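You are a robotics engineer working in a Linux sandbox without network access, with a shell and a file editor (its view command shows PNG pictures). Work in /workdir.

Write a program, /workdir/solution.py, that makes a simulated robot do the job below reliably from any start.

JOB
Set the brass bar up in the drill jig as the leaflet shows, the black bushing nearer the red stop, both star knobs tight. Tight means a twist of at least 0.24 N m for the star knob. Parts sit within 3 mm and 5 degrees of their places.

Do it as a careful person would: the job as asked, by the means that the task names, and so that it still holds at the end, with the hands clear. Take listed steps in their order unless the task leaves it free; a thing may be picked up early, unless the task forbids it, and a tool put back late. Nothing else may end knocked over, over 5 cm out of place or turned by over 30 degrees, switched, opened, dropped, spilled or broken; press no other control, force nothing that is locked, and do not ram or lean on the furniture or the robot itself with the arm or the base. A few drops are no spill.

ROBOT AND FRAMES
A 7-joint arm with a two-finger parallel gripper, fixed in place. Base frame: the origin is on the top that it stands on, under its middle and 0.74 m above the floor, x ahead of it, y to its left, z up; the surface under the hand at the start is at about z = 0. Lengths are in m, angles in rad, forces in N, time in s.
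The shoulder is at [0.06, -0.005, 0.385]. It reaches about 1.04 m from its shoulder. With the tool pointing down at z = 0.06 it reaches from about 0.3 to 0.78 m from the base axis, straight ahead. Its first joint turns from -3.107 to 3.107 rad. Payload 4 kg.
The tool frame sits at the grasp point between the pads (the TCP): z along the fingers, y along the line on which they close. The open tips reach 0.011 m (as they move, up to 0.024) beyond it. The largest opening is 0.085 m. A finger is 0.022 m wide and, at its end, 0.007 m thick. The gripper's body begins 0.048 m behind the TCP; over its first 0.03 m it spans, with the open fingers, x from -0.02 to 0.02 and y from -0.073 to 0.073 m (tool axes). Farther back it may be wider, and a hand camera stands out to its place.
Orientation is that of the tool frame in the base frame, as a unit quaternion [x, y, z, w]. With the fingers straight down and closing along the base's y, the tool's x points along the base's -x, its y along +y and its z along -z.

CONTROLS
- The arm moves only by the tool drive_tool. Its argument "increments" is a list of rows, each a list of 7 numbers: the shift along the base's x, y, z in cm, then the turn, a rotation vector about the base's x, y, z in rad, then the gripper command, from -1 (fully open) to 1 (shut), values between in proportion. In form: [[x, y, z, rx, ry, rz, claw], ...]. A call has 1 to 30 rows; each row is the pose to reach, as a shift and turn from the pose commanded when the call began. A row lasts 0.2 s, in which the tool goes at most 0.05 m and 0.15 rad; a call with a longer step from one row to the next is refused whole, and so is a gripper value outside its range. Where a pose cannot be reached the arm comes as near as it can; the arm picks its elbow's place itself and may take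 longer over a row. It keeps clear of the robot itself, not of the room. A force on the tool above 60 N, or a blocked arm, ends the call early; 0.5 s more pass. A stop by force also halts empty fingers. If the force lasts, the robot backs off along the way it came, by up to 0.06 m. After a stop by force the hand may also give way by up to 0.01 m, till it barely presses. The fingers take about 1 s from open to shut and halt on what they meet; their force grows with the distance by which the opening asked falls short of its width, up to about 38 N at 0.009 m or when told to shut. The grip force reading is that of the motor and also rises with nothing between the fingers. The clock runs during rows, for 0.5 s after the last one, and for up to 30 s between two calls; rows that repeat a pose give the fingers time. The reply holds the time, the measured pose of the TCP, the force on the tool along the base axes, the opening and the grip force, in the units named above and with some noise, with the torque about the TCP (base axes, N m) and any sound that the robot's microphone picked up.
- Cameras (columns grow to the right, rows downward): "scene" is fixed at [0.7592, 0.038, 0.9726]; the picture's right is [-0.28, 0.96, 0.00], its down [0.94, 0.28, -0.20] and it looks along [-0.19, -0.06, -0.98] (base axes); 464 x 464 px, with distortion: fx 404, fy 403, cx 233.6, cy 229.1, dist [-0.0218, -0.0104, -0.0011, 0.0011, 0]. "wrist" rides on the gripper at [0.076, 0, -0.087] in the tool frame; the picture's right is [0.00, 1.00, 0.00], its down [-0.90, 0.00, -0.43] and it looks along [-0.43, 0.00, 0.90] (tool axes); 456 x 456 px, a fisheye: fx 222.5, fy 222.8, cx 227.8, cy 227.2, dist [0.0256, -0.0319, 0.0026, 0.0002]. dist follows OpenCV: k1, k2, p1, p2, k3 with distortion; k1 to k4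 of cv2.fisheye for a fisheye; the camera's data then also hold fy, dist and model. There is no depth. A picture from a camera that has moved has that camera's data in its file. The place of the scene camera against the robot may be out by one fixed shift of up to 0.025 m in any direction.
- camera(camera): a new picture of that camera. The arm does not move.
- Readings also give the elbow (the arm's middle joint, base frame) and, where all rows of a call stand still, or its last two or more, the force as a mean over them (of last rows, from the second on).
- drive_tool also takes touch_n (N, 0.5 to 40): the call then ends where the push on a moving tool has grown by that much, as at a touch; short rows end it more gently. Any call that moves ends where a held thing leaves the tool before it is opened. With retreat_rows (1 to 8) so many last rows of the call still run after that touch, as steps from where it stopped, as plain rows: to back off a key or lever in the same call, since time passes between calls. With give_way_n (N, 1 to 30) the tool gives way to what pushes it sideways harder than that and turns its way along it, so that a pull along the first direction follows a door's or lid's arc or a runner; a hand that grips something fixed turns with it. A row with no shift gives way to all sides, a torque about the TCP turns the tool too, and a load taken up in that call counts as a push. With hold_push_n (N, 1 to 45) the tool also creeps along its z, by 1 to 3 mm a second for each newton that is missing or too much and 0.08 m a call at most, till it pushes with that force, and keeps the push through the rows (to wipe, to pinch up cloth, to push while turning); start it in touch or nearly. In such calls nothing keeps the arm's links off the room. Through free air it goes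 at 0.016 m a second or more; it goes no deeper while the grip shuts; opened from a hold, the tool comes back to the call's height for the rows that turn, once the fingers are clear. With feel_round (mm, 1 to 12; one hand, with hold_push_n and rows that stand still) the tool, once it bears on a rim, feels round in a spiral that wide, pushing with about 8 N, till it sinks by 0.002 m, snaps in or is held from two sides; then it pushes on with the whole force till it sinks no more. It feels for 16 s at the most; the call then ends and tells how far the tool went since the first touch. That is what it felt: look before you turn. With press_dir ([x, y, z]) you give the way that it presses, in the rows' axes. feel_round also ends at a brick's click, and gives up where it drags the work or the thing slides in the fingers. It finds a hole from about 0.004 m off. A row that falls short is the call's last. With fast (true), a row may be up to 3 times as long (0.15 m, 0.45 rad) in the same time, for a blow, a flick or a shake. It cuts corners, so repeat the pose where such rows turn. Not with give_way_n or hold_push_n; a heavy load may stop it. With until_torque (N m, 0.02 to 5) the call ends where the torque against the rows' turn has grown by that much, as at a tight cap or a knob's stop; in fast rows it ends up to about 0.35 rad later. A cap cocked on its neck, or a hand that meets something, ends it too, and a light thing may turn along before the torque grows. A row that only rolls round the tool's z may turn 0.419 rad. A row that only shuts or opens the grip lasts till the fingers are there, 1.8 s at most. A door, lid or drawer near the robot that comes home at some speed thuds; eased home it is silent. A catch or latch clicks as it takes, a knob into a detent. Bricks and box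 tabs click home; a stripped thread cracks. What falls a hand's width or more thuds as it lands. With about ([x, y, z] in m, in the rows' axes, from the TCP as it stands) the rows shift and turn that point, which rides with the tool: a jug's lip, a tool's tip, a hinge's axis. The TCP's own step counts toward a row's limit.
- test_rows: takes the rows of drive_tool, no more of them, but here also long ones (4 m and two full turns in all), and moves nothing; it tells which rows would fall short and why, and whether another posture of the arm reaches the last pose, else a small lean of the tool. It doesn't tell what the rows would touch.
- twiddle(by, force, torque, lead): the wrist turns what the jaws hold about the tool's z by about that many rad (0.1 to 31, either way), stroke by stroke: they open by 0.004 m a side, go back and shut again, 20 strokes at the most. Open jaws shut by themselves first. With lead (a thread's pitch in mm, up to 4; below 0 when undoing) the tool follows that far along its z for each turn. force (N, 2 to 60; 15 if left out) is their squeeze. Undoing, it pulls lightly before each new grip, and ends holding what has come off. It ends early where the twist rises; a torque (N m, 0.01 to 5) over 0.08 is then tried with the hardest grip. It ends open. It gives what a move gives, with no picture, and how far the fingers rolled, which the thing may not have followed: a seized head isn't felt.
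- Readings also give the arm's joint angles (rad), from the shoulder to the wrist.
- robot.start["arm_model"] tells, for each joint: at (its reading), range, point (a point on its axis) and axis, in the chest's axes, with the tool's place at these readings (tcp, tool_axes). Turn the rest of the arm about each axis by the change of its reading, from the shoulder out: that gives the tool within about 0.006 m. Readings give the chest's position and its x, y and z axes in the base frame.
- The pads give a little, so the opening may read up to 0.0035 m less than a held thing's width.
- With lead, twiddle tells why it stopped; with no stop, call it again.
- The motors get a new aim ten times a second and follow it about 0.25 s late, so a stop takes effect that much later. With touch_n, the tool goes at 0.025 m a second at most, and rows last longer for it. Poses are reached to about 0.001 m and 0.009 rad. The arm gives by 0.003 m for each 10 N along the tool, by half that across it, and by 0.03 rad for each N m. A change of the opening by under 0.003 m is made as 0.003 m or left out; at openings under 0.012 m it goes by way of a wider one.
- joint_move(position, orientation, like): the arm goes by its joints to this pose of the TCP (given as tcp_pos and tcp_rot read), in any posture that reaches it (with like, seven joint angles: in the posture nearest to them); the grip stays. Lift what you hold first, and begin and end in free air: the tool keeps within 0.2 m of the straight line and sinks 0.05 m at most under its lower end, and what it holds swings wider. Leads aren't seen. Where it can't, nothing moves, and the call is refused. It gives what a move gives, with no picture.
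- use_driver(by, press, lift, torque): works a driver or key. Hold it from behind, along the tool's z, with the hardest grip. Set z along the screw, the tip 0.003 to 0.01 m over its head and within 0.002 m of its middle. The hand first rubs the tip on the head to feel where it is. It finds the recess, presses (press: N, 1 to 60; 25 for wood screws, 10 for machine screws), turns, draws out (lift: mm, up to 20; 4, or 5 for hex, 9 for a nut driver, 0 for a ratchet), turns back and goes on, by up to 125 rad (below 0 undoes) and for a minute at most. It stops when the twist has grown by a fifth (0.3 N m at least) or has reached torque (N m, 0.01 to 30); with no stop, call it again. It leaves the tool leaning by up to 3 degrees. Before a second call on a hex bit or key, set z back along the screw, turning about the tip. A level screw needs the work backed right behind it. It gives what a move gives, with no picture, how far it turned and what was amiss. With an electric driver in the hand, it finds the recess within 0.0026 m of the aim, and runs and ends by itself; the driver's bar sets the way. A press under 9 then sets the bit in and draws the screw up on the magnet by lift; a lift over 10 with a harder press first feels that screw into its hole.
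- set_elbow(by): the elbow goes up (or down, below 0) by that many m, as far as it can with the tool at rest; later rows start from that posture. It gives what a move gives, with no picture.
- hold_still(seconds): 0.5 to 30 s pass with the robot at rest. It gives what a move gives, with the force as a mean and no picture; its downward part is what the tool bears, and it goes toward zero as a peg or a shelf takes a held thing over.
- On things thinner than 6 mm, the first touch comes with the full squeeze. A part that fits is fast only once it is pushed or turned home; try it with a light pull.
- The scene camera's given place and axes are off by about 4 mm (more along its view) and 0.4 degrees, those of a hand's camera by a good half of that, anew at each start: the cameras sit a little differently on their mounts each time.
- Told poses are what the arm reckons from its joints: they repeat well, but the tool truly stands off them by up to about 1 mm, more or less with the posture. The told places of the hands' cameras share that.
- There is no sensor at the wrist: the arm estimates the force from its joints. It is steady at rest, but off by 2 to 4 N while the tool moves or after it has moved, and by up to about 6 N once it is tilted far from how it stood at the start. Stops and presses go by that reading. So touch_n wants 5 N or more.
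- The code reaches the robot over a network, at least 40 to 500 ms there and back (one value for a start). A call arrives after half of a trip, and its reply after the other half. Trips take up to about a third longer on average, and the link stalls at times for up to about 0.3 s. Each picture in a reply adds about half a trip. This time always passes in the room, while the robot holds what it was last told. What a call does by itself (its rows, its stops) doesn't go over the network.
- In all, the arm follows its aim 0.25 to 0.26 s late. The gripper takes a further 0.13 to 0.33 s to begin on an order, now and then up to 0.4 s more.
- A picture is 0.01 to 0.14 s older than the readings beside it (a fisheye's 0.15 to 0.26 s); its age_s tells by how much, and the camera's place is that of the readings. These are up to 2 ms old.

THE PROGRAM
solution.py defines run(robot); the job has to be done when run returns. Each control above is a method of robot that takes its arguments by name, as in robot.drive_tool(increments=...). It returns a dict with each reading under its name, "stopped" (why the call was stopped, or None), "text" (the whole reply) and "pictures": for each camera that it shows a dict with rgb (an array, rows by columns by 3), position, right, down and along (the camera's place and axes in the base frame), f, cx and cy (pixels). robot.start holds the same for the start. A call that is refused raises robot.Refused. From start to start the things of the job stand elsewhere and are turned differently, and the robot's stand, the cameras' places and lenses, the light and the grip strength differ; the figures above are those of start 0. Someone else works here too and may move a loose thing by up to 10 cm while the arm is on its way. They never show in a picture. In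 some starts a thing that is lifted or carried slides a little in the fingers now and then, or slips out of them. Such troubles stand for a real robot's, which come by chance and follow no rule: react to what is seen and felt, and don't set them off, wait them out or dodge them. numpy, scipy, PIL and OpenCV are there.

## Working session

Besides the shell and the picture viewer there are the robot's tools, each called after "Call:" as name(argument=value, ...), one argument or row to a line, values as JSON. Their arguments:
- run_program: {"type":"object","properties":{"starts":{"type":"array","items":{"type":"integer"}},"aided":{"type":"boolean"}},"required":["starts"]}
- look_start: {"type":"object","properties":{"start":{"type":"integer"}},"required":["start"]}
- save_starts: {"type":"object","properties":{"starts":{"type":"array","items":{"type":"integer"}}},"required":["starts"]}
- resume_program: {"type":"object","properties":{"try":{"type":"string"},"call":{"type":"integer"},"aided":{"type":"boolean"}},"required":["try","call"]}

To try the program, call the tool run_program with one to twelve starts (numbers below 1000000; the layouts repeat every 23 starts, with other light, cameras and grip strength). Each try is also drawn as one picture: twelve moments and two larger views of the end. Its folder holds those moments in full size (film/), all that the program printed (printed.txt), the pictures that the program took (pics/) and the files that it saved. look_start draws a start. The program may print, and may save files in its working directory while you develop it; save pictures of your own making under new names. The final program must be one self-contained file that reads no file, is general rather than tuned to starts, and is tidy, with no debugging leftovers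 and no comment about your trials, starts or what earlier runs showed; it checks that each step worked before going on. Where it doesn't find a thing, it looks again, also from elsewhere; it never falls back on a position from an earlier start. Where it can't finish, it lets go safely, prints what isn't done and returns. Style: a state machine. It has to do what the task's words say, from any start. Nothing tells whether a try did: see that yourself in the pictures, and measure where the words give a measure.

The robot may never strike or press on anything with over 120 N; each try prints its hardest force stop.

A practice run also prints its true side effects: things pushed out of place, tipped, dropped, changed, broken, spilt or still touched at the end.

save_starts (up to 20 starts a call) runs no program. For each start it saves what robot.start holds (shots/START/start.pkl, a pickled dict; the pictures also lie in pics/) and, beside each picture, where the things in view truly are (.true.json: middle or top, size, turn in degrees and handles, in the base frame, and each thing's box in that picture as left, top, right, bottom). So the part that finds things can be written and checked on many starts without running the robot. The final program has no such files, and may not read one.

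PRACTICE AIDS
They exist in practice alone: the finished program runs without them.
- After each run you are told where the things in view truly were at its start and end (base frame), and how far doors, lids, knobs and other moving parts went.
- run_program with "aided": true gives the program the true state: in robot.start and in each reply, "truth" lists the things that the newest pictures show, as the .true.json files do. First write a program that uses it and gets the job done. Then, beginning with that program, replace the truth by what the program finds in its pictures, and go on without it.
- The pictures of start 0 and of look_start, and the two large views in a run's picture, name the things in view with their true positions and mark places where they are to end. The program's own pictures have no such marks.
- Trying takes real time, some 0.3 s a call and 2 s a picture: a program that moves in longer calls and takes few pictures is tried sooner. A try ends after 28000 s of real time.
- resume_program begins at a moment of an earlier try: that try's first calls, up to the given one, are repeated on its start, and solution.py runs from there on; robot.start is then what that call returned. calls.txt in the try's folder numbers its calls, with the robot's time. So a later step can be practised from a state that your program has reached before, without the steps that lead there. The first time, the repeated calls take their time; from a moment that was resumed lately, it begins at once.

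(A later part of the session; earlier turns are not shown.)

Call:
run_program(
  starts=[299,300,302,304,307,309,311,313,316,319],
)

```text
start 299: the program ran to its end; ended at 1143 s after 558 calls; force stops 0; side effects: none; picture: runs/039_start299/film.png
truly, at the start (base frame, m): vee block middle [0.323, -0.179, 0.02], turned 122.0 degrees; vee block middle [0.296, -0.045, 0.021], turned -23.0 degrees; stop pin middle [0.661, 0.293, 0.034], turned 45.0 degrees; brass bar middle [0.402, 0.206, 0.01], turned -159.0 degrees; bushing plate middle [0.575, 0.04, 0.011], turned 61.0 degrees; black drill bushing middle [0.759, 0.027, 0.011], turned 159.0 degrees; gold drill bushing middle [0.72, 0.296, 0.011], turned -47.0 degrees; star knob middle [0.637, 0.135, 0.019], turned -94.0 degrees; star knob middle [0.61, 0.201, 0.019], turned -179.0 degrees; drill jig leaflet middle [0.287, 0.293, 0.133], turned 45.0 degrees; jig kit board middle [0.502, 0.078, 0.011], turned 45.0 degrees; jig base middle [0.441, -0.045, 0.045], turned 45.0 degrees
truly, at the end (base frame, m): vee block middle [0.409, -0.076, 0.041], turned -135.0 degrees; vee block middle [0.473, -0.012, 0.041], turned -135.0 degrees; stop pin middle [0.488, 0.003, 0.04], turned -75.0 degrees; brass bar middle [0.441, -0.044, 0.054], turned -135.0 degrees; bushing plate middle [0.441, -0.044, 0.07], turned 45.0 degrees; black drill bushing middle [0.43, -0.054, 0.076], turned 159.0 degrees; gold drill bushing middle [0.451, -0.033, 0.076], turned -32.0 degrees; star knob middle [0.414, -0.017, 0.088], turned -164.0 degrees; star knob middle [0.467, -0.071, 0.088], turned -165.0 degrees; jig base middle [0.441, -0.044, 0.045], turned 45.0 degrees; jig kit board middle [0.502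, 0.078, 0.011], turned 45.0 degrees; drill jig leaflet middle [0.287, 0.293, 0.133], turned 45.0 degrees
truly, parts that move: mower starter handle slides from 0 (shut) to 450 (open) mm: -0 at the start, -0 to -0 on the way, -0 at the end
The vee block by the red stop is in place.
The vee block by the pin is in place.
The stop pin is in place.
The brass bar is in place.
The bushing plate is in place.
The black bushing is in place.
The gold bushing is in place.
The first star knob is in place.
The second star knob is in place.

start 300: the program ran to its end; ended at 1447 s after 715 calls; force stops 0; side effects: none; picture: runs/039_start300/film.png
truly, at the start (base frame, m): vee block middle [0.359, -0.229, 0.021], turned -14.0 degrees; vee block middle [0.25, -0.083, 0.021], turned 84.0 degrees; stop pin middle [0.626, 0.258, 0.034], turned 45.0 degrees; brass bar middle [0.478, 0.297, 0.01], turned -163.0 degrees; bushing plate middle [0.594, -0.115, 0.005], turned 33.0 degrees; black drill bushing middle [0.687, 0.014, 0.011], turned 82.0 degrees; gold drill bushing middle [0.659, 0.132, 0.017], turned -152.0 degrees; star knob middle [0.846, 0.127, 0.013], turned 93.0 degrees; star knob middle [0.619, 0.105, 0.019], turned 167.0 degrees; drill jig leaflet middle [0.29, 0.292, 0.133], turned 47.0 degrees; jig kit board middle [0.467, 0.043, 0.011], turned 45.0 degrees; jig base middle [0.405, -0.08, 0.045], turned 45.0 degrees
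truly, at the end (base frame, m): vee block middle [0.372, -0.111, 0.041], turned -135.0 degrees; vee block middle [0.437, -0.048, 0.041], turned 45.0 degrees; stop pin middle [0.451, -0.033, 0.04], turned -45.0 degrees; brass bar middle [0.405, -0.08, 0.054], turned -135.0 degrees; bushing plate middle [0.404, -0.08, 0.07], turned -135.0 degrees; black drill bushing middle [0.394, -0.091, 0.076], turned 112.0 degrees; gold drill bushing middle [0.415, -0.07, 0.076], turned -13.0 degrees; star knob middle [0.378, -0.053, 0.088], turned -103.0 degrees; star knob middle [0.431, -0.107, 0.088], turned -104.0 degrees; jig base middle [0.405, -0.08, 0.045], turned 45.0 degrees; jig kit board middle [0.466, 0.042, 0.011], turned 45.0 degrees; drill jig leaflet middle [0.29, 0.292, 0.133], turned 47.0 degrees
carry: a move was stopped: the held thing left the tool; the commanded pose is now the measured one
inspect: the vee block is not where it seemed to be
The vee block by the red stop is in place.
carry: a move was stopped: the held thing left the tool; the commanded pose is now the measured one
There is no room to take the vee block.
There is no room to take the vee block.
The vee block by the pin is in place.
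The stop pin is in place.
The brass bar is in place.
The bushing plate is in place.
The black bushing is in place.
The gold bushing is in place.
The first star knob is in place.
The second star knob is in place.

start 302: the program ran to its end; ended at 1311 s after 578 calls; force stops 0; side effects: none; picture: runs/039_start302/film.png
truly, at the start (base frame, m): vee block middle [0.409, 0.118, 0.021], turned 5.0 degrees; vee block middle [0.307, 0.123, 0.021], turned -111.0 degrees; stop pin middle [0.26, 0.675, 0.034], turned 90.0 degrees; brass bar middle [0.225, 0.47, 0.016], turned -51.0 degrees; bushing plate middle [0.439, 0.477, 0.01], turned 142.0 degrees; black drill bushing middle [0.323, 0.613, 0.017], turned 6.0 degrees; gold drill bushing middle [0.519, 0.624, 0.011], turned -126.0 degrees; star knob middle [0.337, 0.536, 0.019], turned 102.0 degrees; star knob middle [0.467, 0.594, 0.013], turned -27.0 degrees; jig base middle [0.343, 0.28, 0.045], turned 90.0 degrees
truly, at the end (base frame, m): vee block middle [0.343, 0.326, 0.041], turned 90.0 degrees; vee block middle [0.342, 0.236, 0.041], turned 90.0 degrees; stop pin middle [0.343, 0.348, 0.04], turned -15.0 degrees; brass bar middle [0.343, 0.281, 0.054], turned 90.0 degrees; bushing plate middle [0.343, 0.282, 0.07], turned 90.0 degrees; black drill bushing middle [0.343, 0.266, 0.076], turned 20.0 degrees; gold drill bushing middle [0.343, 0.297, 0.076], turned 69.0 degrees; star knob middle [0.381, 0.281, 0.088], turned 178.0 degrees; star knob middle [0.305, 0.281, 0.088], turned 4.0 degrees; jig base middle [0.343, 0.281, 0.045], turned 90.0 degrees; jig kit board middle [0.3, 0.411, 0.011], turned 90.0 degrees; drill jig leaflet middle [0.039, 0.478, 0.133],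 turned 86.0 degrees
truly, parts that move: mower starter handle slides from 0 (shut) to 450 (open) mm: -0 at the start, -0 to -0 on the way, -0 at the end
The vee block by the red stop is in place.
The vee block by the pin is in place.
The stop pin is in place.
The brass bar is in place.
pick: the bushing plate is not seen where it was
The bushing plate is in place.
The black bushing is in place.
The gold bushing is in place.
The first star knob is in place.
The second star knob is in place.

start 304: the program ran to its end; ended at 1325 s after 589 calls; force stops 0; side effects: none; picture: runs/039_start304/film.png
truly, at the start (base frame, m): vee block middle [0.229, -0.213, 0.021], turned -19.0 degrees; vee block middle [0.169, -0.172, 0.019], turned 84.0 degrees; stop pin middle [0.555, 0.258, 0.034], turned 45.0 degrees; brass bar middle [0.191, 0.055, 0.01], turned 39.0 degrees; bushing plate middle [0.454, 0.041, 0.011], turned -67.0 degrees; black drill bushing middle [0.635, 0.227, 0.017], turned -26.0 degrees; gold drill bushing middle [0.67, 0.249, 0.011], turned 90.0 degrees; star knob middle [0.64, 0.14, 0.019], turned -109.0 degrees; star knob middle [0.666, 0.031, 0.013], turned 99.0 degrees; jig base middle [0.334, -0.08, 0.045], turned 45.0 degrees
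truly, at the end (base frame, m): vee block middle [0.367, -0.048, 0.041], turned -135.0 degrees; vee block middle [0.303, -0.111, 0.041], turned -135.0 degrees; stop pin middle [0.382, -0.032, 0.04], turned 135.0 degrees; brass bar middle [0.335, -0.079, 0.054], turned 45.0 degrees; bushing plate middle [0.335, -0.079, 0.07], turned 45.0 degrees; black drill bushing middle [0.325, -0.09, 0.076], turned -104.0 degrees; gold drill bushing middle [0.346, -0.069, 0.076], turned -90.0 degrees; star knob middle [0.308, -0.052, 0.088], turned 129.0 degrees; star knob middle [0.362, -0.106, 0.088], turned -10.0 degrees; jig base middle [0.335, -0.079, 0.045], turned 45.0 degrees; jig kit board middle [0.396, 0.043, 0.011], turned 45.0 degrees; drill jig leaflet middle [0.245, 0.298, 0.133], turned 48.0 degrees
The vee block by the red stop is in place.
The vee block by the pin is in place.
The stop pin is in place.
The brass bar is in place.
The bushing plate is in place.
carry: a move was stopped: the held thing left the tool; the commanded pose is now the measured one
The black bushing is in place.
The gold bushing is in place.
The first star knob is in place.
The second star knob is in place.

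start 307: the program ran to its end; ended at 1163 s after 554 calls; force stops 0; side effects: none; picture: runs/039_start307/film.png
truly, at the start (base frame, m): vee block middle [0.294, -0.086, 0.021], turned 94.0 degrees; vee block middle [0.223, -0.166, 0.015], turned 109.0 degrees; stop pin middle [0.661, 0.294, 0.034], turned 45.0 degrees; brass bar middle [0.428, 0.168, 0.016], turned -14.0 degrees; bushing plate middle [0.628, 0.013, 0.01], turned -141.0 degrees; black drill bushing middle [0.738, 0.176, 0.017], turned -152.0 degrees; gold drill bushing middle [0.733, 0.028, 0.011], turned -57.0 degrees; star knob middle [0.646, 0.168, 0.019], turned -12.0 degrees; star knob middle [0.745, 0.305, 0.013], turned -116.0 degrees; jig base middle [0.441, -0.044, 0.045], turned 45.0 degrees; jig kit board middle [0.502, 0.078, 0.011], turned 45.0 degrees
truly, at the end (base frame, m): vee block middle [0.471, -0.012, 0.041], turned 45.0 degrees; vee block middle [0.408, -0.075, 0.041], turned -135.0 degrees; stop pin middle [0.486, 0.004, 0.04], turned -135.0 degrees; brass bar middle [0.44, -0.043, 0.054], turned 45.0 degrees; bushing plate middle [0.439, -0.043, 0.07], turned 45.0 degrees; black drill bushing middle [0.429, -0.053, 0.076], turned 178.0 degrees; gold drill bushing middle [0.449, -0.032, 0.076], turned 18.0 degrees; star knob middle [0.412, -0.016, 0.088], turned -104.0 degrees; star knob middle [0.466, -0.07, 0.088], turned 137.0 degrees; jig base middle [0.439, -0.043, 0.045], turned 45.0 degrees; jig kit board middle [0.501, 0.079, 0.011], turned 45.0 degrees; drill jig leaflet middle [0.313, 0.305, 0.133], turned 46.0 degrees
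The vee block by the red stop is in place.
The vee block by the pin is in place.
The stop pin is in place.
The brass bar is in place.
The bushing plate is in place.
The black bushing is in place.
The gold bushing is in place.
The first star knob is in place.
The second star knob is in place.

start 309: the program ran to its end; ended at 1161 s after 569 calls; force stops 0; side effects: none; picture: runs/039_start309/film.png
truly, at the start (base frame, m): vee block middle [0.081, -0.262, 0.015], turned -97.0 degrees; vee block middle [0.143, -0.361, 0.021], turned -158.0 degrees; stop pin middle [0.675, -0.26, 0.034], turned 0.0 degrees; brass bar middle [0.241, -0.136, 0.01], turned -11.0 degrees; bushing plate middle [0.47, -0.372, 0.011], turned -100.0 degrees; black drill bushing middle [0.558, -0.537, 0.011], turned -166.0 degrees; gold drill bushing middle [0.733, -0.483, 0.011], turned -112.0 degrees; star knob middle [0.72, -0.318, 0.013], turned 146.0 degrees; star knob middle [0.59, -0.484, 0.013], turned -135.0 degrees; jig kit board middle [0.41, -0.3, 0.011], turned 0.0 degrees; jig base middle [0.28, -0.343, 0.045], turned 0.0 degrees; drill jig leaflet middle [0.426, 0.01, 0.133], turned 0.0 degrees
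truly, at the end (base frame, m): vee block middle [0.325, -0.345, 0.041], turned 180.0 degrees; vee block middle [0.235, -0.344, 0.041], turned 180.0 degrees; stop pin middle [0.347, -0.344, 0.04], turned -105.0 degrees; brass bar middle [0.28, -0.344, 0.054], turned 180.0 degrees; bushing plate middle [0.279, -0.345, 0.07], turned 180.0 degrees; black drill bushing middle [0.264, -0.344, 0.076], turned 146.0 degrees; gold drill bushing middle [0.294, -0.344, 0.076], turned 99.0 degrees; star knob middle [0.28, -0.306, 0.088], turned 95.0 degrees; star knob middle [0.28, -0.382, 0.088], turned -88.0 degrees; jig base middle [0.28, -0.344, 0.045], turned 0.0 degrees; jig kit board middle [0.41, -0.301, 0.011], turned 0.0 degrees; drill jig leaflet middle [0.426, 0.01, 0.133], turned 0.0 degrees
truly, parts that move: mower starter handle slides from 0 (shut) to 450 (open) mm: -0 at the start, -0 to -0 on the way, -0 at the end
The vee block by the red stop is in place.
The vee block by the pin is in place.
The stop pin is in place.
The brass bar is in place.
The bushing plate is in place.
The black bushing is in place.
The gold bushing is in place.
The first star knob is in place.
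The second star knob is in place.

start 311: the program ran to its end; ended at 1305 s after 564 calls; force stops 0; side effects: none; picture: runs/039_start311/film.png
truly, at the start (base frame, m): vee block middle [0.059, -0.264, 0.015], turned 70.0 degrees; vee block middle [0.114, -0.322, 0.021], turned 93.0 degrees; stop pin middle [0.675, -0.26, 0.034], turned 0.0 degrees; brass bar middle [0.517, -0.119, 0.01], turned 28.0 degrees; bushing plate middle [0.459, -0.422, 0.011], turned -59.0 degrees; black drill bushing middle [0.657, -0.408, 0.017], turned 67.0 degrees; gold drill bushing middle [0.626, -0.357, 0.017], turned -98.0 degrees; star knob middle [0.565, -0.405, 0.019], turned 150.0 degrees; star knob middle [0.573, -0.286, 0.019], turned 27.0 degrees; jig kit board middle [0.41, -0.3, 0.011], turned 0.0 degrees; jig base middle [0.28, -0.343, 0.045], turned 0.0 degrees; drill jig leaflet middle [0.408, 0.01, 0.133], turned 1.0 degrees
truly, at the end (base frame, m): vee block middle [0.326, -0.344, 0.041], turned 0.0 degrees; vee block middle [0.236, -0.344, 0.041], turned 0.0 degrees; stop pin middle [0.348, -0.344, 0.04], turned -165.0 degrees; brass bar middle [0.281, -0.344, 0.054], turned 0.0 degrees; bushing plate middle [0.28, -0.344, 0.07], turned 180.0 degrees; black drill bushing middle [0.266, -0.344, 0.076], turned 21.0 degrees; gold drill bushing middle [0.295, -0.345, 0.076], turned -39.0 degrees; star knob middle [0.281, -0.306, 0.088], turned 33.0 degrees; star knob middle [0.281, -0.382, 0.088], turned 152.0 degrees; jig base middle [0.281, -0.344, 0.045], turned 0.0 degrees; jig kit board middle [0.411, -0.301, 0.011], turned 0.0 degrees; drill jig leaflet middle [0.408, 0.01, 0.133], turned 1.0 degrees
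truly, parts that move: mower starter handle slides from 0 (shut) to 450 (open) mm: -0 at the start, -0 to -0 on the way, -0 at the end
The vee block by the red stop is in place.
The vee block by the pin is in place.
The stop pin is in place.
The brass bar is in place.
The bushing plate is in place.
The black bushing is in place.
The gold bushing is in place.
The first star knob is in place.
The second star knob is in place.

start 313: the program ran to its end; ended at 1444 s after 731 calls; force stops 0; side effects: none; picture: runs/039_start313/film.png
truly, at the start (base frame, m): vee block middle [0.096, -0.311, 0.018], turned -11.0 degrees; vee block middle [0.066, -0.152, 0.015], turned 42.0 degrees; stop pin middle [0.675, -0.16, 0.034], turned 0.0 degrees; brass bar middle [0.564, -0.045, 0.01], turned -159.0 degrees; bushing plate middle [0.439, -0.455, 0.005], turned -29.0 degrees; black drill bushing middle [0.547, -0.277, 0.017], turned -122.0 degrees; gold drill bushing middle [0.614, -0.378, 0.011], turned -74.0 degrees; star knob middle [0.643, -0.258, 0.019], turned -103.0 degrees; star knob middle [0.552, -0.379, 0.013], turned -81.0 degrees; drill jig leaflet middle [0.363, 0.109, 0.133], turned 0.0 degrees; mower starter handle middle [0.456, 0.281, 0.029], slid to -0.0 (shut 0.0, open 0.45); mower bail middle [0.31, 0.427, 0.245], turned to -0.0 degrees (shut 0.0, open 36.0); jig kit board middle [0.41, -0.2, 0.011], turned 0.0 degrees
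truly, at the end (base frame, m): vee block middle [0.235, -0.243, 0.041], turned 180.0 degrees; vee block middle [0.325, -0.244, 0.041], turned 180.0 degrees; stop pin middle [0.347, -0.244, 0.04], turned -132.0 degrees; brass bar middle [0.28, -0.243, 0.054], turned 180.0 degrees; bushing plate middle [0.28, -0.243, 0.07], turned 180.0 degrees; black drill bushing middle [0.265, -0.243, 0.076], turned -137.0 degrees; gold drill bushing middle [0.295, -0.244, 0.076], turned 16.0 degrees; star knob middle [0.28, -0.205, 0.088], turned 150.0 degrees; star knob middle [0.28, -0.281, 0.088], turned -30.0 degrees; jig base middle [0.28, -0.243, 0.045], turned 0.0 degrees; jig kit board middle [0.41, -0.2, 0.011], turned 0.0 degrees; drill jig leaflet middle [0.363, 0.109, 0.133], turned 0.0 degrees
truly, parts that move: mower starter handle slides from 0 (shut) to 450 (open) mm: -0 at the start, -0 to -0 on the way, -0 at the end; mower bail turns from 0 (shut) to 36 (open) degrees: -0 at the start, -0 to -0 on the way, -0 at the end
The vee block by the red stop is in place.
The vee block by the pin is in place.
carry: a move was stopped: the held thing left the tool; the commanded pose is now the measured one
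carry: a move was stopped: the held thing left the tool; the commanded pose is now the measured one
pick: the stop pin is not seen where it was
The stop pin is in place.
The brass bar is in place.
The bushing plate is in place.
The black bushing is in place.
The gold bushing is in place.
The first star knob is in place.
The second star knob is in place.

start 316: the program ran to its end; ended at 1451 s after 692 calls; force stops 0; side effects: none; picture: runs/039_start316/film.png
truly, at the start (base frame, m): vee block middle [0.344, -0.185, 0.021], turned -132.0 degrees; vee block middle [0.27, -0.089, 0.021], turned 158.0 degrees; stop pin middle [0.626, 0.329, 0.034], turned 45.0 degrees; brass bar middle [0.339, 0.05, 0.016], turned -140.0 degrees; bushing plate middle [0.64, 0.084, 0.01], turned -156.0 degrees; black drill bushing middle [0.692, 0.215, 0.017], turned -69.0 degrees; gold drill bushing middle [0.689, 0.311, 0.017], turned -34.0 degrees; star knob middle [0.619, 0.2, 0.019], turned -173.0 degrees; star knob middle [0.799, 0.113, 0.013], turned 134.0 degrees; jig base middle [0.405, -0.009, 0.045], turned 45.0 degrees; jig kit board middle [0.467, 0.113, 0.011], turned 45.0 degrees
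truly, at the end (base frame, m): vee block middle [0.373, -0.041, 0.041], turned -135.0 degrees; vee block middle [0.437, 0.022, 0.041], turned 45.0 degrees; stop pin middle [0.452, 0.038, 0.04], turned -135.0 degrees; brass bar middle [0.405, -0.01, 0.054], turned -135.0 degrees; bushing plate middle [0.405, -0.009, 0.07], turned -135.0 degrees; black drill bushing middle [0.394, -0.02, 0.076], turned -10.0 degrees; gold drill bushing middle [0.416, 0.001, 0.076], turned 145.0 degrees; star knob middle [0.378, 0.018, 0.088], turned 17.0 degrees; star knob middle [0.432, -0.036, 0.088], turned -168.0 degrees; jig base middle [0.405, -0.009, 0.045], turned 45.0 degrees; jig kit board middle [0.466, 0.113, 0.011], turned 45.0 degrees; drill jig leaflet middle [0.339, 0.393, 0.133], turned 41.0 degrees
The vee block by the red stop is in place.
lift: a move was stopped: stopped in row 3: the held thing left the tool; the commanded pose is now the measured one
The vee block by the pin is in place.
The stop pin is in place.
pick: the fingers met something on the way to the brass bar
inspect: the brass bar is not where it seemed to be
inspect: the brass bar is not where it seemed to be
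inspect: the brass bar is not where it seemed to be
The brass bar is in place.
The bushing plate is in place.
The black bushing is in place.
There is no room to take the gold drill bushing.
The gold bushing is in place.
carry: a move was stopped: the held thing left the tool; the commanded pose is now the measured one
The first star knob is in place.
The second star knob is in place.

start 319: the program ran to its end; ended at 1395 s after 657 calls; force stops 0; side effects: none; picture: runs/039_start319/film.png
truly, at the start (base frame, m): vee block middle [0.214, 0.203, 0.015], turned -114.0 degrees; vee block middle [0.149, 0.086, 0.018], turned 139.0 degrees; stop pin middle [0.647, -0.237, 0.034], turned -45.0 degrees; brass bar middle [0.508, -0.049, 0.016], turned 113.0 degrees; bushing plate middle [0.314, -0.327, 0.005], turned 36.0 degrees; black drill bushing middle [0.532, -0.206, 0.017], turned 95.0 degrees; gold drill bushing middle [0.516, -0.257, 0.017], turned -10.0 degrees; star knob middle [0.626, -0.34, 0.013], turned 122.0 degrees; star knob middle [0.52, -0.404, 0.013], turned 145.0 degrees; jig kit board middle [0.431, -0.078, 0.011], turned -45.0 degrees; drill jig leaflet middle [0.561, 0.179, 0.133], turned -38.0 degrees; jig base middle [0.309, -0.016, 0.045], turned -45.0 degrees
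truly, at the end (base frame, m): vee block middle [0.277, 0.016, 0.041], turned 135.0 degrees; vee block middle [0.34, -0.048, 0.041], turned -45.0 degrees; stop pin middle [0.355, -0.063, 0.04], turned 45.0 degrees; brass bar middle [0.309, -0.016, 0.054], turned -45.0 degrees; bushing plate middle [0.309, -0.016, 0.07], turned 134.0 degrees; black drill bushing middle [0.299, -0.005, 0.076], turned 65.0 degrees; gold drill bushing middle [0.32, -0.026, 0.076], turned -100.0 degrees; star knob middle [0.282, -0.042, 0.088], turned -84.0 degrees; star knob middle [0.336, 0.011, 0.088], turned 161.0 degrees; jig base middle [0.309, -0.016, 0.045], turned -45.0 degrees; jig kit board middle [0.431, -0.077, 0.011], turned -45.0 degrees; drill jig leaflet middle [0.561, 0.179, 0.133], turned -38.0 degrees
truly, parts that move: mower starter handle slides from 0 (shut) to 450 (open) mm: -0 at the start, -0 to -0 on the way, -0 at the end
The vee block by the red stop is in place.
The vee block by the pin is in place.
The stop pin is in place.
The brass bar is in place.
The bushing plate is in place.
The black bushing is in place.
The gold bushing is in place.
The first star knob is in place.
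The second star knob is in place.
```

```bash
cd /workdir; cmp solution.py runs/039_start316/solution.py && echo "solution.py is the tested file"; python - <<'E'
import numpy as np
# jig x,y,yaw ; vee, vee, pin, bar, plate, black, gold, knob, knob  (true end places, mm)
R={299:(441,-44,45,[(409,-76),(473,-12),(488,3),(441,-44),(441,-44),(430,-54),(451,-33),(414,-17),(467,-71)]),
300:(405,-80,45,[(372,-111),(437,-48),(451,-33),(405,-80),(404,-80),(394,-91),(415,-70),(378,-53),(431,-107)]),
302:(343,281,90,[(342,236),(343,326),(343,348),(343,281),(343,282),(343,266),(343,297),(305,281),(381,281)]),
304:(335,-79,45,[(303,-111),(367,-48),(382,-32),(335,-79),(335,-79),(325,-90),(346,-69),(308,-52),(362,-106)]),
307:(439,-43,45,[(408,-75),(471,-12),(486,4),(440,-43),(439,-43),(429,-53),(449,-32),(412,-16),(466,-70)]),
309:(280,-344,0,[(235,-344),(325,-345),(347,-344),(280,-344),(279,-345),(264,-344),(294,-344),(280,-306),(280,-382)]),
311:(281,-344,0,[(236,-344),(326,-344),(348,-344),(281,-344),(280,-344),(266,-344),(295,-345),(281,-306),(281,-382)]),
313:(280,-243,0,[(235,-243),(325,-244),(347,-244),(280,-243),(280,-243),(265,-243),(295,-244),(280,-205),(280,-281)]),
316:(405,-9,45,[(373,-41),(437,22),(452,38),(405,-10),(405,-9),(394,-20),(416,1),(378,18),(432,-36)]),
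319:(309,-16,-45,[(277,16),(340,-48),(355,-63),(309,-16),(309,-16),(299,-5),(320,-26),(336,11),(282,-42)])}
W=np.array([(-45,0),(45,0),(66.6,0),(0,0),(0,0),(-15,0),(15,0),(0,38),(0,-38)])
for k,(x,y,a,P) in R.items():
    a=np.radians(a); M=np.array([[np.cos(a),-np.sin(a)],[np.sin(a),np.cos(a)]])
    print(k,'worst offset mm',np.linalg.norm((np.array(P)-(x,y))@M-W,axis=1).max().round(1))
E
grep -c "left the tool" runs/039_*/printed.txt
```

```text
solution.py is the tested file
299 worst offset mm 0.9
300 worst offset mm 1.4
302 worst offset mm 1.0
304 worst offset mm 0.8
307 worst offset mm 1.0
309 worst offset mm 1.4
311 worst offset mm 1.4
313 worst offset mm 1.1
316 worst offset mm 1.0
319 worst offset mm 1.1
runs/039_start299/printed.txt:0
runs/039_start300/printed.txt:2
runs/039_start302/printed.txt:0
runs/039_start304/printed.txt:1
runs/039_start307/printed.txt:0
runs/039_start309/printed.txt:0
runs/039_start311/printed.txt:0
runs/039_start313/printed.txt:2
runs/039_start316/printed.txt:2
runs/039_start319/printed.txt:0
```

View /workdir/runs/039_start316/film.png

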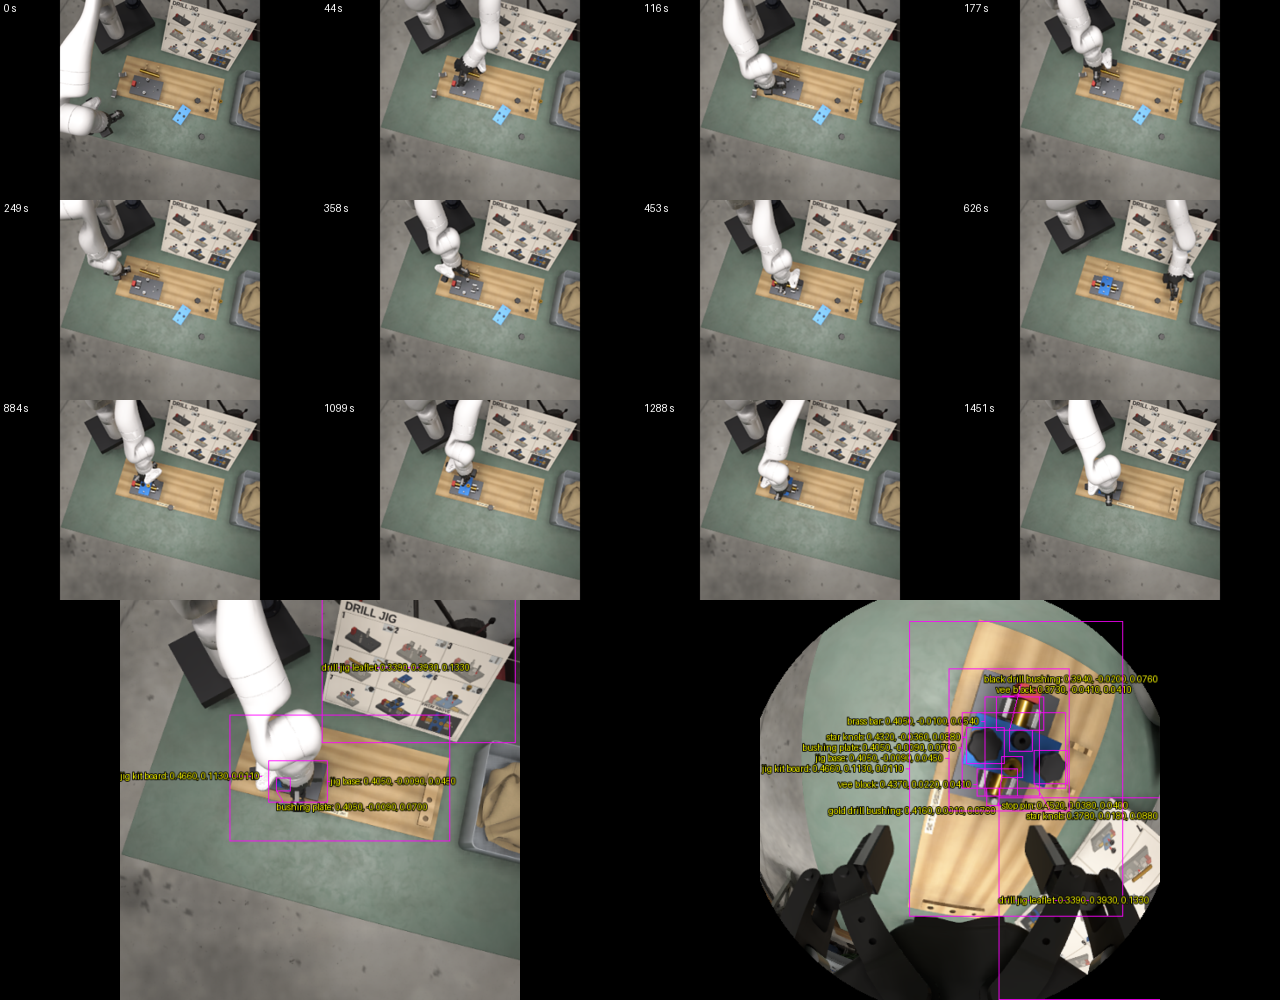

